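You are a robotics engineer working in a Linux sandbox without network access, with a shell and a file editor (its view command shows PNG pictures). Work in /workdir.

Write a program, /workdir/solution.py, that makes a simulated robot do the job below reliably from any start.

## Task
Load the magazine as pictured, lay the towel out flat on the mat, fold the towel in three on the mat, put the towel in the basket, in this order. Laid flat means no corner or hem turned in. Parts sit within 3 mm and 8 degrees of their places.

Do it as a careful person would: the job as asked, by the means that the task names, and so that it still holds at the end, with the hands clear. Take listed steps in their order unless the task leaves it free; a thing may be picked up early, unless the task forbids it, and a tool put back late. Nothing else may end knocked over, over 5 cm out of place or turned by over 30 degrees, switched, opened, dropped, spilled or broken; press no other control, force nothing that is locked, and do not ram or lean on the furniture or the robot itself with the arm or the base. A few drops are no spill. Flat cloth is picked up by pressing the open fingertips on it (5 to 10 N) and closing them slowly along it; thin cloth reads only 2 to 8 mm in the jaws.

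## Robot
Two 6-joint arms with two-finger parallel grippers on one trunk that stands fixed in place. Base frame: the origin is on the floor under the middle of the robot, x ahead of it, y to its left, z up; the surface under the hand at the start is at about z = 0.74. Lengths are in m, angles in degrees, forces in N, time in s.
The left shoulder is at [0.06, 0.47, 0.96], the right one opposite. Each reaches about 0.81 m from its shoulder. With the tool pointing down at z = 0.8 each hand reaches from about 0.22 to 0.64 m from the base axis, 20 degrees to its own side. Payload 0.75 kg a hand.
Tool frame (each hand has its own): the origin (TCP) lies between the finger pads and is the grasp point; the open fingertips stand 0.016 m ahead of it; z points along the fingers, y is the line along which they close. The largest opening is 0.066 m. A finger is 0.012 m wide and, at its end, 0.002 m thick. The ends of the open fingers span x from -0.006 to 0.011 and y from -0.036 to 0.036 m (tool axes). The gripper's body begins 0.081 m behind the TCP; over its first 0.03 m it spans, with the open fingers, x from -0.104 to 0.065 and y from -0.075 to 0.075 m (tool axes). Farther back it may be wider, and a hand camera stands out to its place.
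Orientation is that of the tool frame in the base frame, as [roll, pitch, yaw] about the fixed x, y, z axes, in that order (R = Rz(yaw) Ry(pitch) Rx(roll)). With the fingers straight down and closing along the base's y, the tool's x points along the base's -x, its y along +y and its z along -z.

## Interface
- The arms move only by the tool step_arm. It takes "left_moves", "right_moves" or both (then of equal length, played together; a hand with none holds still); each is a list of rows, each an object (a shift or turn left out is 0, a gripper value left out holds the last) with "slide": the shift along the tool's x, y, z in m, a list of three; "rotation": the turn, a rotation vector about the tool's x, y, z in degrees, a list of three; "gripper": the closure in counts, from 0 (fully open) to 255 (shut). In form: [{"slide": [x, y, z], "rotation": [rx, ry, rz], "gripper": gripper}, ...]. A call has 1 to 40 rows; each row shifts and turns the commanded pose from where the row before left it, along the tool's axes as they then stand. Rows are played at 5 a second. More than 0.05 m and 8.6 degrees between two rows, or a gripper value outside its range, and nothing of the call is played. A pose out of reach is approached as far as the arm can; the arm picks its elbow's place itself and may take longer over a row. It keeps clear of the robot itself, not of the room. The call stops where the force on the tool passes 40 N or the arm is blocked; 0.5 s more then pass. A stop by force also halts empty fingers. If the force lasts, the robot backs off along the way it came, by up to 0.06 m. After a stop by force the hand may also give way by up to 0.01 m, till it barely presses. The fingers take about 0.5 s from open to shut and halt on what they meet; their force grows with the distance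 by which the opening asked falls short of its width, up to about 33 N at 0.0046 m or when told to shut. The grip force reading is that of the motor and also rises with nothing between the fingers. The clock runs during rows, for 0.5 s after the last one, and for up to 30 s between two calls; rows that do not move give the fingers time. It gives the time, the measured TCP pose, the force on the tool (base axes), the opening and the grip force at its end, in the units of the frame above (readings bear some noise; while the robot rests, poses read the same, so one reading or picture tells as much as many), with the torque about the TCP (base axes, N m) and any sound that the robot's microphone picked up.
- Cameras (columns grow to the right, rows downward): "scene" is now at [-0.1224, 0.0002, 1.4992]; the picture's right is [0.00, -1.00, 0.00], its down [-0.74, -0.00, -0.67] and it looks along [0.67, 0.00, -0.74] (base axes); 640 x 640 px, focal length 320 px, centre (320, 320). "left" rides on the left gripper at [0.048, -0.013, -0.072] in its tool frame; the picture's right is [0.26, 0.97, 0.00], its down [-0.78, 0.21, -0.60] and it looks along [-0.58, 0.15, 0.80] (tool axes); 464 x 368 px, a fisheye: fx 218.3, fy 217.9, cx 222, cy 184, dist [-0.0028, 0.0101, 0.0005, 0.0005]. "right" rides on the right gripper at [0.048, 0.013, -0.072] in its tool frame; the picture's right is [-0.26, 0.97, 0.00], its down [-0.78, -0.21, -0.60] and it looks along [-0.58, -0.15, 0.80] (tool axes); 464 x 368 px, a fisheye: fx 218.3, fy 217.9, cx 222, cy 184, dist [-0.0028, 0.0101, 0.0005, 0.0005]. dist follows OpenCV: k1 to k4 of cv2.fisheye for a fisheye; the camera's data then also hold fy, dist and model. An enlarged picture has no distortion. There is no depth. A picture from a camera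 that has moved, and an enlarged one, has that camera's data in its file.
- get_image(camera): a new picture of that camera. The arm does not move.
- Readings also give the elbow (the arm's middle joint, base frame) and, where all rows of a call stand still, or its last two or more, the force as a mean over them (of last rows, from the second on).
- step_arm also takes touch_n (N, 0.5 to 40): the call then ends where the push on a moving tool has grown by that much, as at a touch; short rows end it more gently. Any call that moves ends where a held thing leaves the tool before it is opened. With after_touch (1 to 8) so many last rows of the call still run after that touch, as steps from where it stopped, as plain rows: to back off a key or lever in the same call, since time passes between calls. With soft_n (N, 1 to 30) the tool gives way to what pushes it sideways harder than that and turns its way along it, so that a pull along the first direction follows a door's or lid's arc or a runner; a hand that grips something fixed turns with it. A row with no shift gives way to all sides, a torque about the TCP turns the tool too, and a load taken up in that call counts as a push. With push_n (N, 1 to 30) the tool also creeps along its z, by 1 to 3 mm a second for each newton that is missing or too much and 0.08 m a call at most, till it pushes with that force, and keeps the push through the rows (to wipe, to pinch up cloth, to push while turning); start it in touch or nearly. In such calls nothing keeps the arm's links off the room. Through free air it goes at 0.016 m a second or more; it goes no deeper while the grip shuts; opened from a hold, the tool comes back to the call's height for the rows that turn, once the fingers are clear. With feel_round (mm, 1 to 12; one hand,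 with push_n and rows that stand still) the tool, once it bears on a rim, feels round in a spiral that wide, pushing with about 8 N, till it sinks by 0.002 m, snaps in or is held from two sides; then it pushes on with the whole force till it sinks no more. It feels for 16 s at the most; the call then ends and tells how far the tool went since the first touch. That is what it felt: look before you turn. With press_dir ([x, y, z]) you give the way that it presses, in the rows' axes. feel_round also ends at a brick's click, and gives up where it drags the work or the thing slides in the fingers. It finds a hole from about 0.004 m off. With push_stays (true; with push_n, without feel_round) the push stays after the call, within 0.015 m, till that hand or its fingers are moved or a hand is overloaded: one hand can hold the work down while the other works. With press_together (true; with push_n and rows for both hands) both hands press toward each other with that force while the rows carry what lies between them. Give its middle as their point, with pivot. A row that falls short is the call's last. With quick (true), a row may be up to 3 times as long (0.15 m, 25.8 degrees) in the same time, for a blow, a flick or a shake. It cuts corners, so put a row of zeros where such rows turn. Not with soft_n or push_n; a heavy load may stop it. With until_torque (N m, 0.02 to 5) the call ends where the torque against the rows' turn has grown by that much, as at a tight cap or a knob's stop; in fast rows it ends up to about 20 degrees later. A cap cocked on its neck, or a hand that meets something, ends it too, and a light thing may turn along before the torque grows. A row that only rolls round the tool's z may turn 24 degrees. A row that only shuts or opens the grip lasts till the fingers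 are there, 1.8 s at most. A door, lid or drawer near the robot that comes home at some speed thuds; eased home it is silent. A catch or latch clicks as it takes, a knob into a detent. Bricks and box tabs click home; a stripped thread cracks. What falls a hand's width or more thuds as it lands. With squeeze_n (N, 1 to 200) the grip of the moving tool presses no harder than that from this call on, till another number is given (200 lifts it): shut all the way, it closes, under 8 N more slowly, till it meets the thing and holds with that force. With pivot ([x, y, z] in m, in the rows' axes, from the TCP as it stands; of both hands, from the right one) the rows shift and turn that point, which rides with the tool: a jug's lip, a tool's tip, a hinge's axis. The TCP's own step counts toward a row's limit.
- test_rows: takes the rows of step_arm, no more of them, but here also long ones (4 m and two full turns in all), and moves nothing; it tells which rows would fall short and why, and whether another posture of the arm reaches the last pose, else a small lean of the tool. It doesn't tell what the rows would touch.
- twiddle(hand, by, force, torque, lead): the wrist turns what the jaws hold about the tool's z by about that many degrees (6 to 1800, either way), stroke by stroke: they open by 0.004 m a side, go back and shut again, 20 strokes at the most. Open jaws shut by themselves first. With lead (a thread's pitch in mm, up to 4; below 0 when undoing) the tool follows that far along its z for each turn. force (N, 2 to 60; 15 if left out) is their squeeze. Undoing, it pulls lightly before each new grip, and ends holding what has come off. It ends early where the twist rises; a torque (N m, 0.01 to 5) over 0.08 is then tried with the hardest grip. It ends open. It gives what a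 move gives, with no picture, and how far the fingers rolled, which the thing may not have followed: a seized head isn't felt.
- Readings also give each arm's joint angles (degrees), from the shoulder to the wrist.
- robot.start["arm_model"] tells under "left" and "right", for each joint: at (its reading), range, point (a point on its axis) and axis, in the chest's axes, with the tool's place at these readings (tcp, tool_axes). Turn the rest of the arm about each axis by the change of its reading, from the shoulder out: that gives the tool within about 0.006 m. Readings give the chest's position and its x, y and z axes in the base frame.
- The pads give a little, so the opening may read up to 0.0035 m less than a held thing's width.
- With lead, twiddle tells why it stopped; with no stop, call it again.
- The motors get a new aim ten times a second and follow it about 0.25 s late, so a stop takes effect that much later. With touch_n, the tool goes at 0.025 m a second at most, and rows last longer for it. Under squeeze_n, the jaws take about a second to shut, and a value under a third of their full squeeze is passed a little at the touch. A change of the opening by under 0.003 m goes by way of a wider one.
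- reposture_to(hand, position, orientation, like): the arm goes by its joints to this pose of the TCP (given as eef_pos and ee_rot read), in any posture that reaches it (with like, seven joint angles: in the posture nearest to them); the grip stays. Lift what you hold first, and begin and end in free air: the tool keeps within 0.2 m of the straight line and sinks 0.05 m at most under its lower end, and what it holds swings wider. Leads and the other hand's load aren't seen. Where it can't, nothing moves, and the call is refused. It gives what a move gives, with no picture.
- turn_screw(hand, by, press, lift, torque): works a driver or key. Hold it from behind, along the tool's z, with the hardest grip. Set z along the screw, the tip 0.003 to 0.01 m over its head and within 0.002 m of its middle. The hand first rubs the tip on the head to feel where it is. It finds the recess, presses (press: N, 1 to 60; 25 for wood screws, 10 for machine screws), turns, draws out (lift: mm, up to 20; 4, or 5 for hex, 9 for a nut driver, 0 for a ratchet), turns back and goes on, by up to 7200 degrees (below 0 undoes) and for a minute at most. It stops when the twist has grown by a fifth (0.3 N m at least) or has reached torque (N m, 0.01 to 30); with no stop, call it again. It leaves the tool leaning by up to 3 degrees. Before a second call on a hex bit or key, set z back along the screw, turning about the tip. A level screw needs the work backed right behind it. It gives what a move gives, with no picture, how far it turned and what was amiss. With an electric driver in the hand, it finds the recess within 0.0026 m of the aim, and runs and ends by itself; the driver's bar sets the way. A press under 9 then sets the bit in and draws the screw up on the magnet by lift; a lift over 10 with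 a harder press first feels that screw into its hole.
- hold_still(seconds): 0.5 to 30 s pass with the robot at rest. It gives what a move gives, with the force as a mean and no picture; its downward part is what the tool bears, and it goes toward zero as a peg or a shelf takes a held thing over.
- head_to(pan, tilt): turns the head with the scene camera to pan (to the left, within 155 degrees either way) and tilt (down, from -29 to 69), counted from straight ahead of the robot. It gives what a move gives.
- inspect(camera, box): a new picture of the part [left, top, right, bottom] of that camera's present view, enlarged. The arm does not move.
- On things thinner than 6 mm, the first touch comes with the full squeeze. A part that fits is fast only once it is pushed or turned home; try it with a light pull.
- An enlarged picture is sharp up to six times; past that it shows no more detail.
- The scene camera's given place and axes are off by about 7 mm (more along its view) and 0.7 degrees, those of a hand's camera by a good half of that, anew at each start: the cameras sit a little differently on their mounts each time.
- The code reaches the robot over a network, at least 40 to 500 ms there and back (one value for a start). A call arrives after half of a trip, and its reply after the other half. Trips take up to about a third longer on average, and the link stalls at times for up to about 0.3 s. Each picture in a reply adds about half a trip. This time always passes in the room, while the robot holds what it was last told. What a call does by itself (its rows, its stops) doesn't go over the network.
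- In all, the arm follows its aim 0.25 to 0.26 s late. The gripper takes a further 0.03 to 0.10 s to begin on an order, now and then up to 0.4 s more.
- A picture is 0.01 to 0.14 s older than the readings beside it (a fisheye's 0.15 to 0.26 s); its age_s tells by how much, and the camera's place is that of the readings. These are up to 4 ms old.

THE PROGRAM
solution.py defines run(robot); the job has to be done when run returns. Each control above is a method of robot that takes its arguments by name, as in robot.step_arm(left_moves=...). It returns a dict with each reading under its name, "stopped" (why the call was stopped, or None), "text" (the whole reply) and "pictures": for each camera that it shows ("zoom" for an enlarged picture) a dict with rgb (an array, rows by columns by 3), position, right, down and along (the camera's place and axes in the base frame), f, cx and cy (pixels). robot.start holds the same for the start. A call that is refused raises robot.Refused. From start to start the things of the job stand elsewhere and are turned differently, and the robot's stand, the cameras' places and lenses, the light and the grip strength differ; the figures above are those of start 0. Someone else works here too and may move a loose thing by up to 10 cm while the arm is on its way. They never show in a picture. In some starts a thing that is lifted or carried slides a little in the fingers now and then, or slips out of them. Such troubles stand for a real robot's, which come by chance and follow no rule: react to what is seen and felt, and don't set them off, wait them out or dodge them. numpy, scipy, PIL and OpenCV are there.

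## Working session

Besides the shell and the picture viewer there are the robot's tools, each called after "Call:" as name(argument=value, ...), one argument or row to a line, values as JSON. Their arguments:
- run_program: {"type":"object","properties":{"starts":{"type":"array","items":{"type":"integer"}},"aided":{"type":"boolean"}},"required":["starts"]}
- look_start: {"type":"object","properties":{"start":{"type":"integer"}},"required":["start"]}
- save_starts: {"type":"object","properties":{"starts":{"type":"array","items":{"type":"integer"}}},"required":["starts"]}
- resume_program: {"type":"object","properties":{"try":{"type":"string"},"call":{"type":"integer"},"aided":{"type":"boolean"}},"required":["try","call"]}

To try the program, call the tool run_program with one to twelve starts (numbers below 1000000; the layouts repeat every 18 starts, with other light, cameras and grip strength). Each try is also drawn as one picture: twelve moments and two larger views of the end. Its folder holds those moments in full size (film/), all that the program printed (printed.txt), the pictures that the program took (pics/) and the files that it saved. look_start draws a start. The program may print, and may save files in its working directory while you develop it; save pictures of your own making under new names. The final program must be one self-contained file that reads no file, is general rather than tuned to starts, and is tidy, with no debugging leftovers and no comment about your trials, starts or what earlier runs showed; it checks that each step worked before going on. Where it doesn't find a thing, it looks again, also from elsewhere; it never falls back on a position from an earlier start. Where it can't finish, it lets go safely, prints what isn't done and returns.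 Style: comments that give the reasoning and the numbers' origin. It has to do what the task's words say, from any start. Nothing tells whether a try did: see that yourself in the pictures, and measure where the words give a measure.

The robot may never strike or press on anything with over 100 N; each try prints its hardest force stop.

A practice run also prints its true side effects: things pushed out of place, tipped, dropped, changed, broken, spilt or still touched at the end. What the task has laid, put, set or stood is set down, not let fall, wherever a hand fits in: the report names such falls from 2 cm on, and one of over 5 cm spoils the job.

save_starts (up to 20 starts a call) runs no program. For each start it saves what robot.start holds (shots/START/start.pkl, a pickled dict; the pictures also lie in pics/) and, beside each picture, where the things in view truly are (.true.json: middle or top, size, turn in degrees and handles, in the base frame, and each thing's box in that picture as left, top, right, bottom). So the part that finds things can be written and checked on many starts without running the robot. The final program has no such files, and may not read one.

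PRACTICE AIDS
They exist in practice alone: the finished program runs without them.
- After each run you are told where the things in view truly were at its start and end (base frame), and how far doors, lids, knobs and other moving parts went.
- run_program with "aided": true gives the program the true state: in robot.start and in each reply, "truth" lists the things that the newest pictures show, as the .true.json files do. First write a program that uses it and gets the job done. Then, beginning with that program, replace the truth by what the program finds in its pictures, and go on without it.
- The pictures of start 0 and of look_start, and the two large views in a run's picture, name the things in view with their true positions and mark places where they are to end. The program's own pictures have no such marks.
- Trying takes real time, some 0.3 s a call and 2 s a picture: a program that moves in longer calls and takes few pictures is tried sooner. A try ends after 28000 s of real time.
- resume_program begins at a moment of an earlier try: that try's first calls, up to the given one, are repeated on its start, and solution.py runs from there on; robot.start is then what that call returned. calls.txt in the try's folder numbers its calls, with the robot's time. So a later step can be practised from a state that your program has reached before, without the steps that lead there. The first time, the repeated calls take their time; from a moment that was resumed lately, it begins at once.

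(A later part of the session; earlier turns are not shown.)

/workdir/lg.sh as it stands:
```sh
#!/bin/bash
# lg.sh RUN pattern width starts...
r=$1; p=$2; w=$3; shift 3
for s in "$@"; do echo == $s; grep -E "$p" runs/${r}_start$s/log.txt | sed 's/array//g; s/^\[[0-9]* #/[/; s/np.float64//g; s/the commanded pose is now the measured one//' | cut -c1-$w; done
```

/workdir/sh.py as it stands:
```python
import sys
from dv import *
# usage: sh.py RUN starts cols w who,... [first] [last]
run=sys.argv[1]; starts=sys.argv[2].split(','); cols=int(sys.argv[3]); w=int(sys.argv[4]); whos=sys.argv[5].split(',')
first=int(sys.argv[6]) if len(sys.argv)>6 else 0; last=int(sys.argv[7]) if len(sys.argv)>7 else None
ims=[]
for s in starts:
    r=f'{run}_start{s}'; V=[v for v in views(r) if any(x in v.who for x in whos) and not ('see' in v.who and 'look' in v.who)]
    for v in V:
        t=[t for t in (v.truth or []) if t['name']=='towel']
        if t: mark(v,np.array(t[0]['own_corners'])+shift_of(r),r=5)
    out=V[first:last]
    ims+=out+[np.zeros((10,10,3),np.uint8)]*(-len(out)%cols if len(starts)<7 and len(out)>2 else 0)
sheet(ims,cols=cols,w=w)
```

View /workdir/m.png

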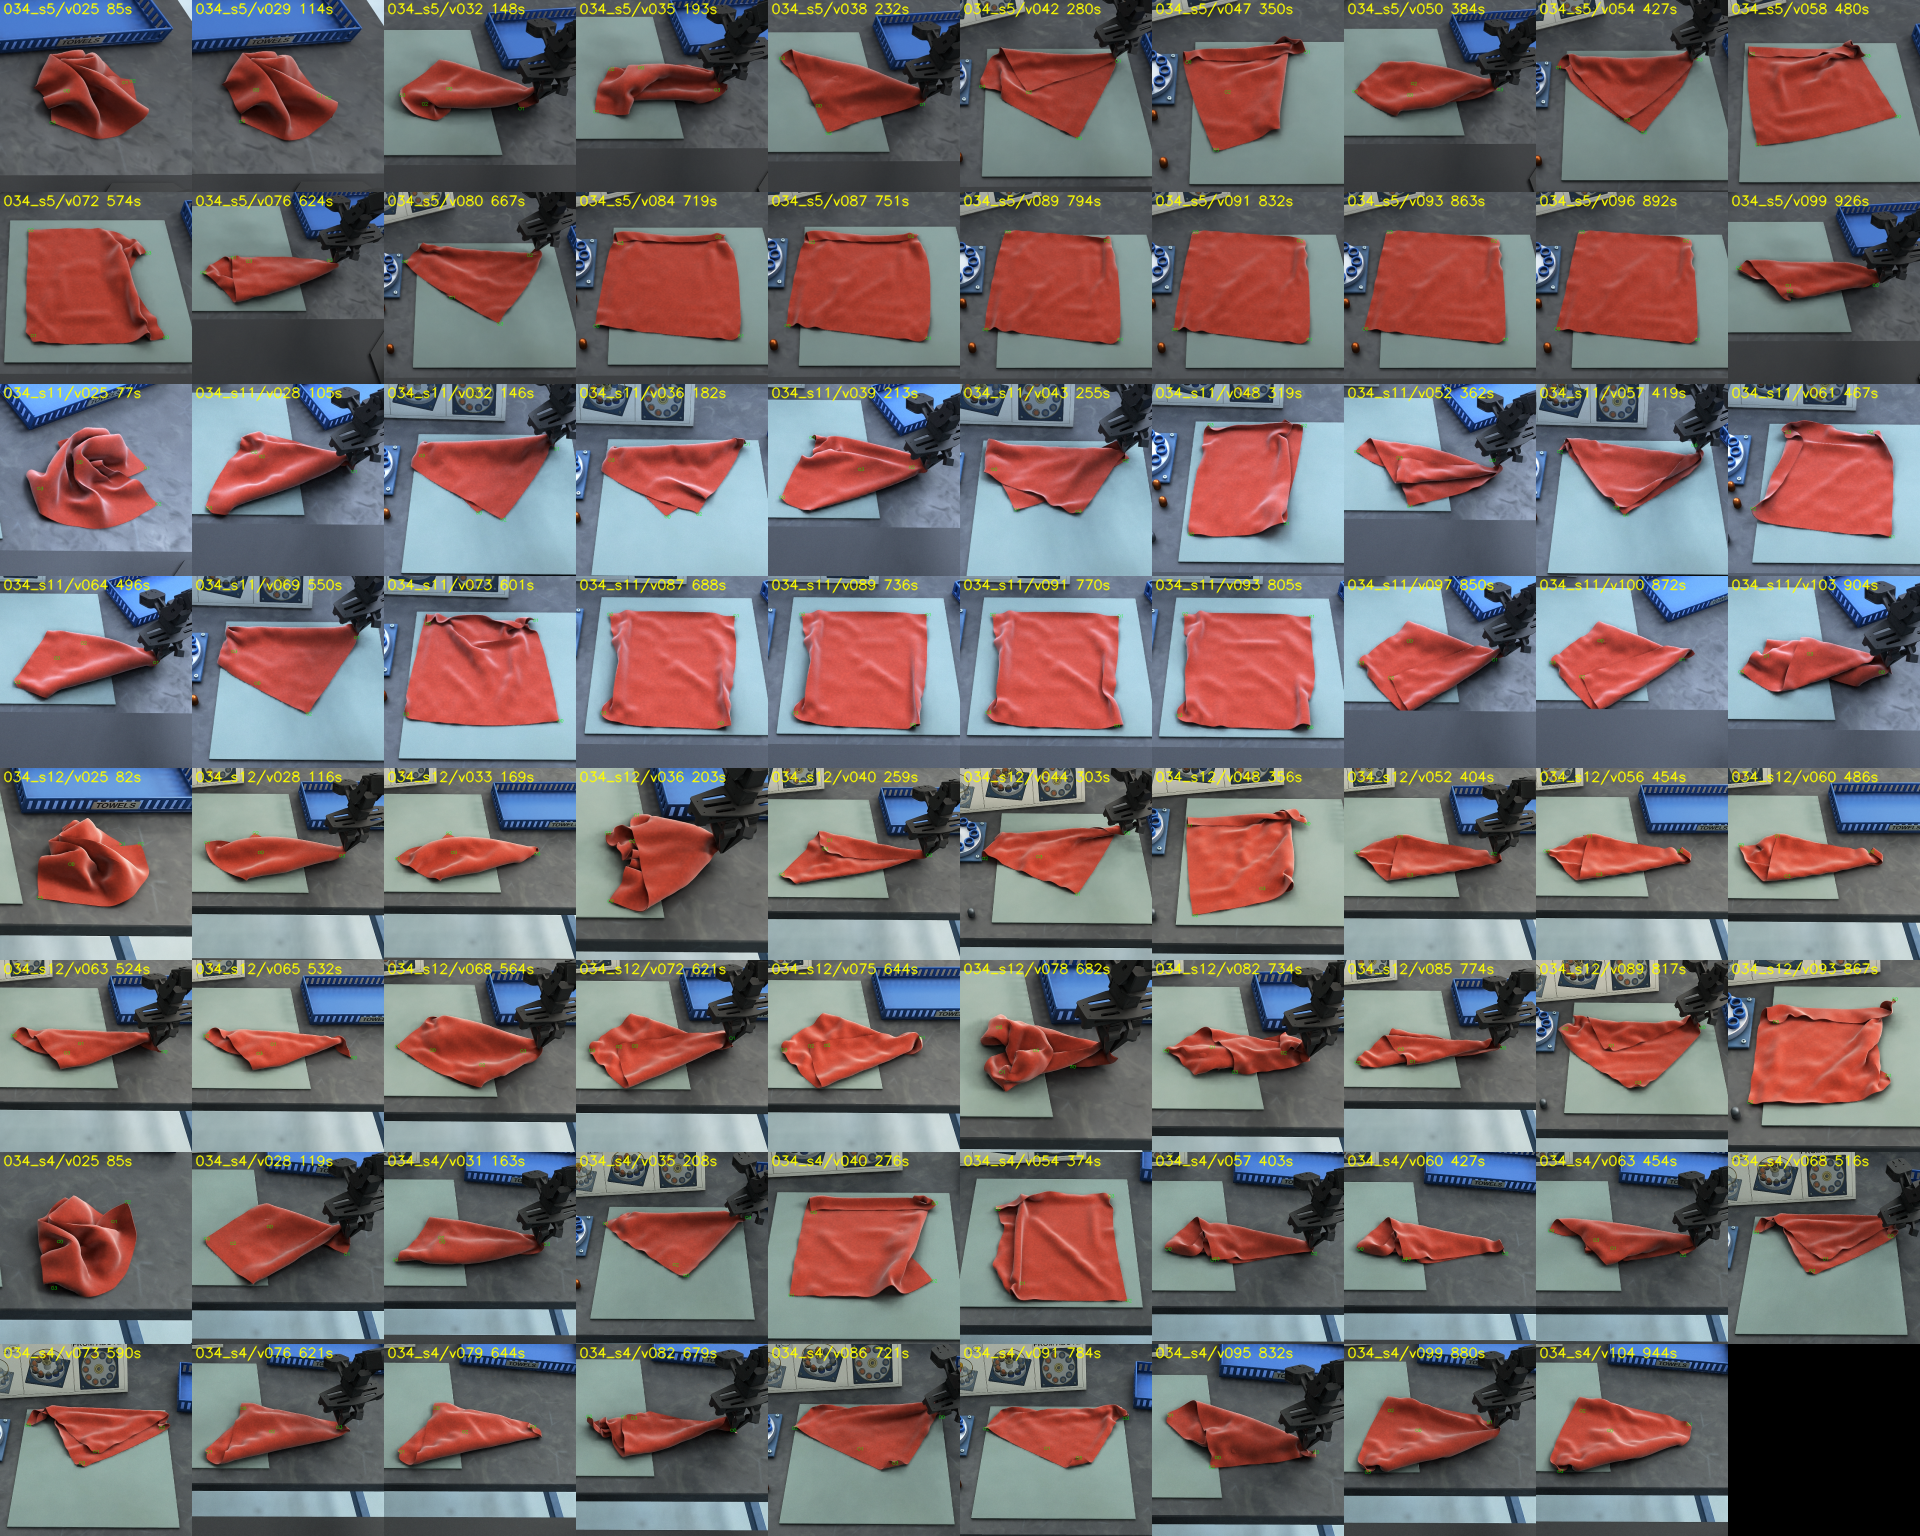

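```bash
cd /workdir && ./lg.sh 034 "release|tug" 140 11 4| cut -c1-150; python3 sh.py 034 5,11,4 8 240 lay_in_place 2 13
```

```text
== 11
[407 v79] release truth [[276, -116, 1], [551, -169, 10], [555, 120, 4], [300, 77, 1]] 0.86
[410 v81] release truth [[276, -112, 1], [551, -169, 10], [554, 120, 6], [300, 82, 1]] 0.86
[413 v83] release truth [[275, -111, 1], [551, -169, 10], [554, 120, 6], [292, 77, 3]] 0.84
[420 v85] release truth [[279, -115, 1], [550, -170, 9], [554, 120, 7], [299, 109, 1]] 0.86
[452 v87] tug ([[([ 543. , -151.9]), ([ 554.4, -152.2])], [([ 368. , -146.4]), ([ 274.5, -143.5])]], None)
[473 v89] tug ([[([333.9,  86. ]), ([335.2, 122. ])], [([ 326.8, -123.5]), ([ 325.6, -157.8])]], None)
[495 v91] tug ([[([400.3,  80.8]), ([401.3, 118.5])], [([ 394.1, -136.4]), ([ 393.4, -161.4])]], None)
== 4
[197 v46] release truth [[580, 153, 19], [389, 87, 1], [344, -80, 1], [630, -106, 9]] 0.76
[200 v48] release truth [[576, 148, 11], [389, 87, 2], [345, -83, 1], [630, -106, 9]] 0.76
[203 v50] release truth [[576, 147, 11], [389, 84, 1], [344, -68, 1], [629, -107, 9]] 0.74
[209 v52] release truth [[577, 148, 17], [389, 83, 2], [348, -126, 0], [629, -107, 9]] 0.8
```

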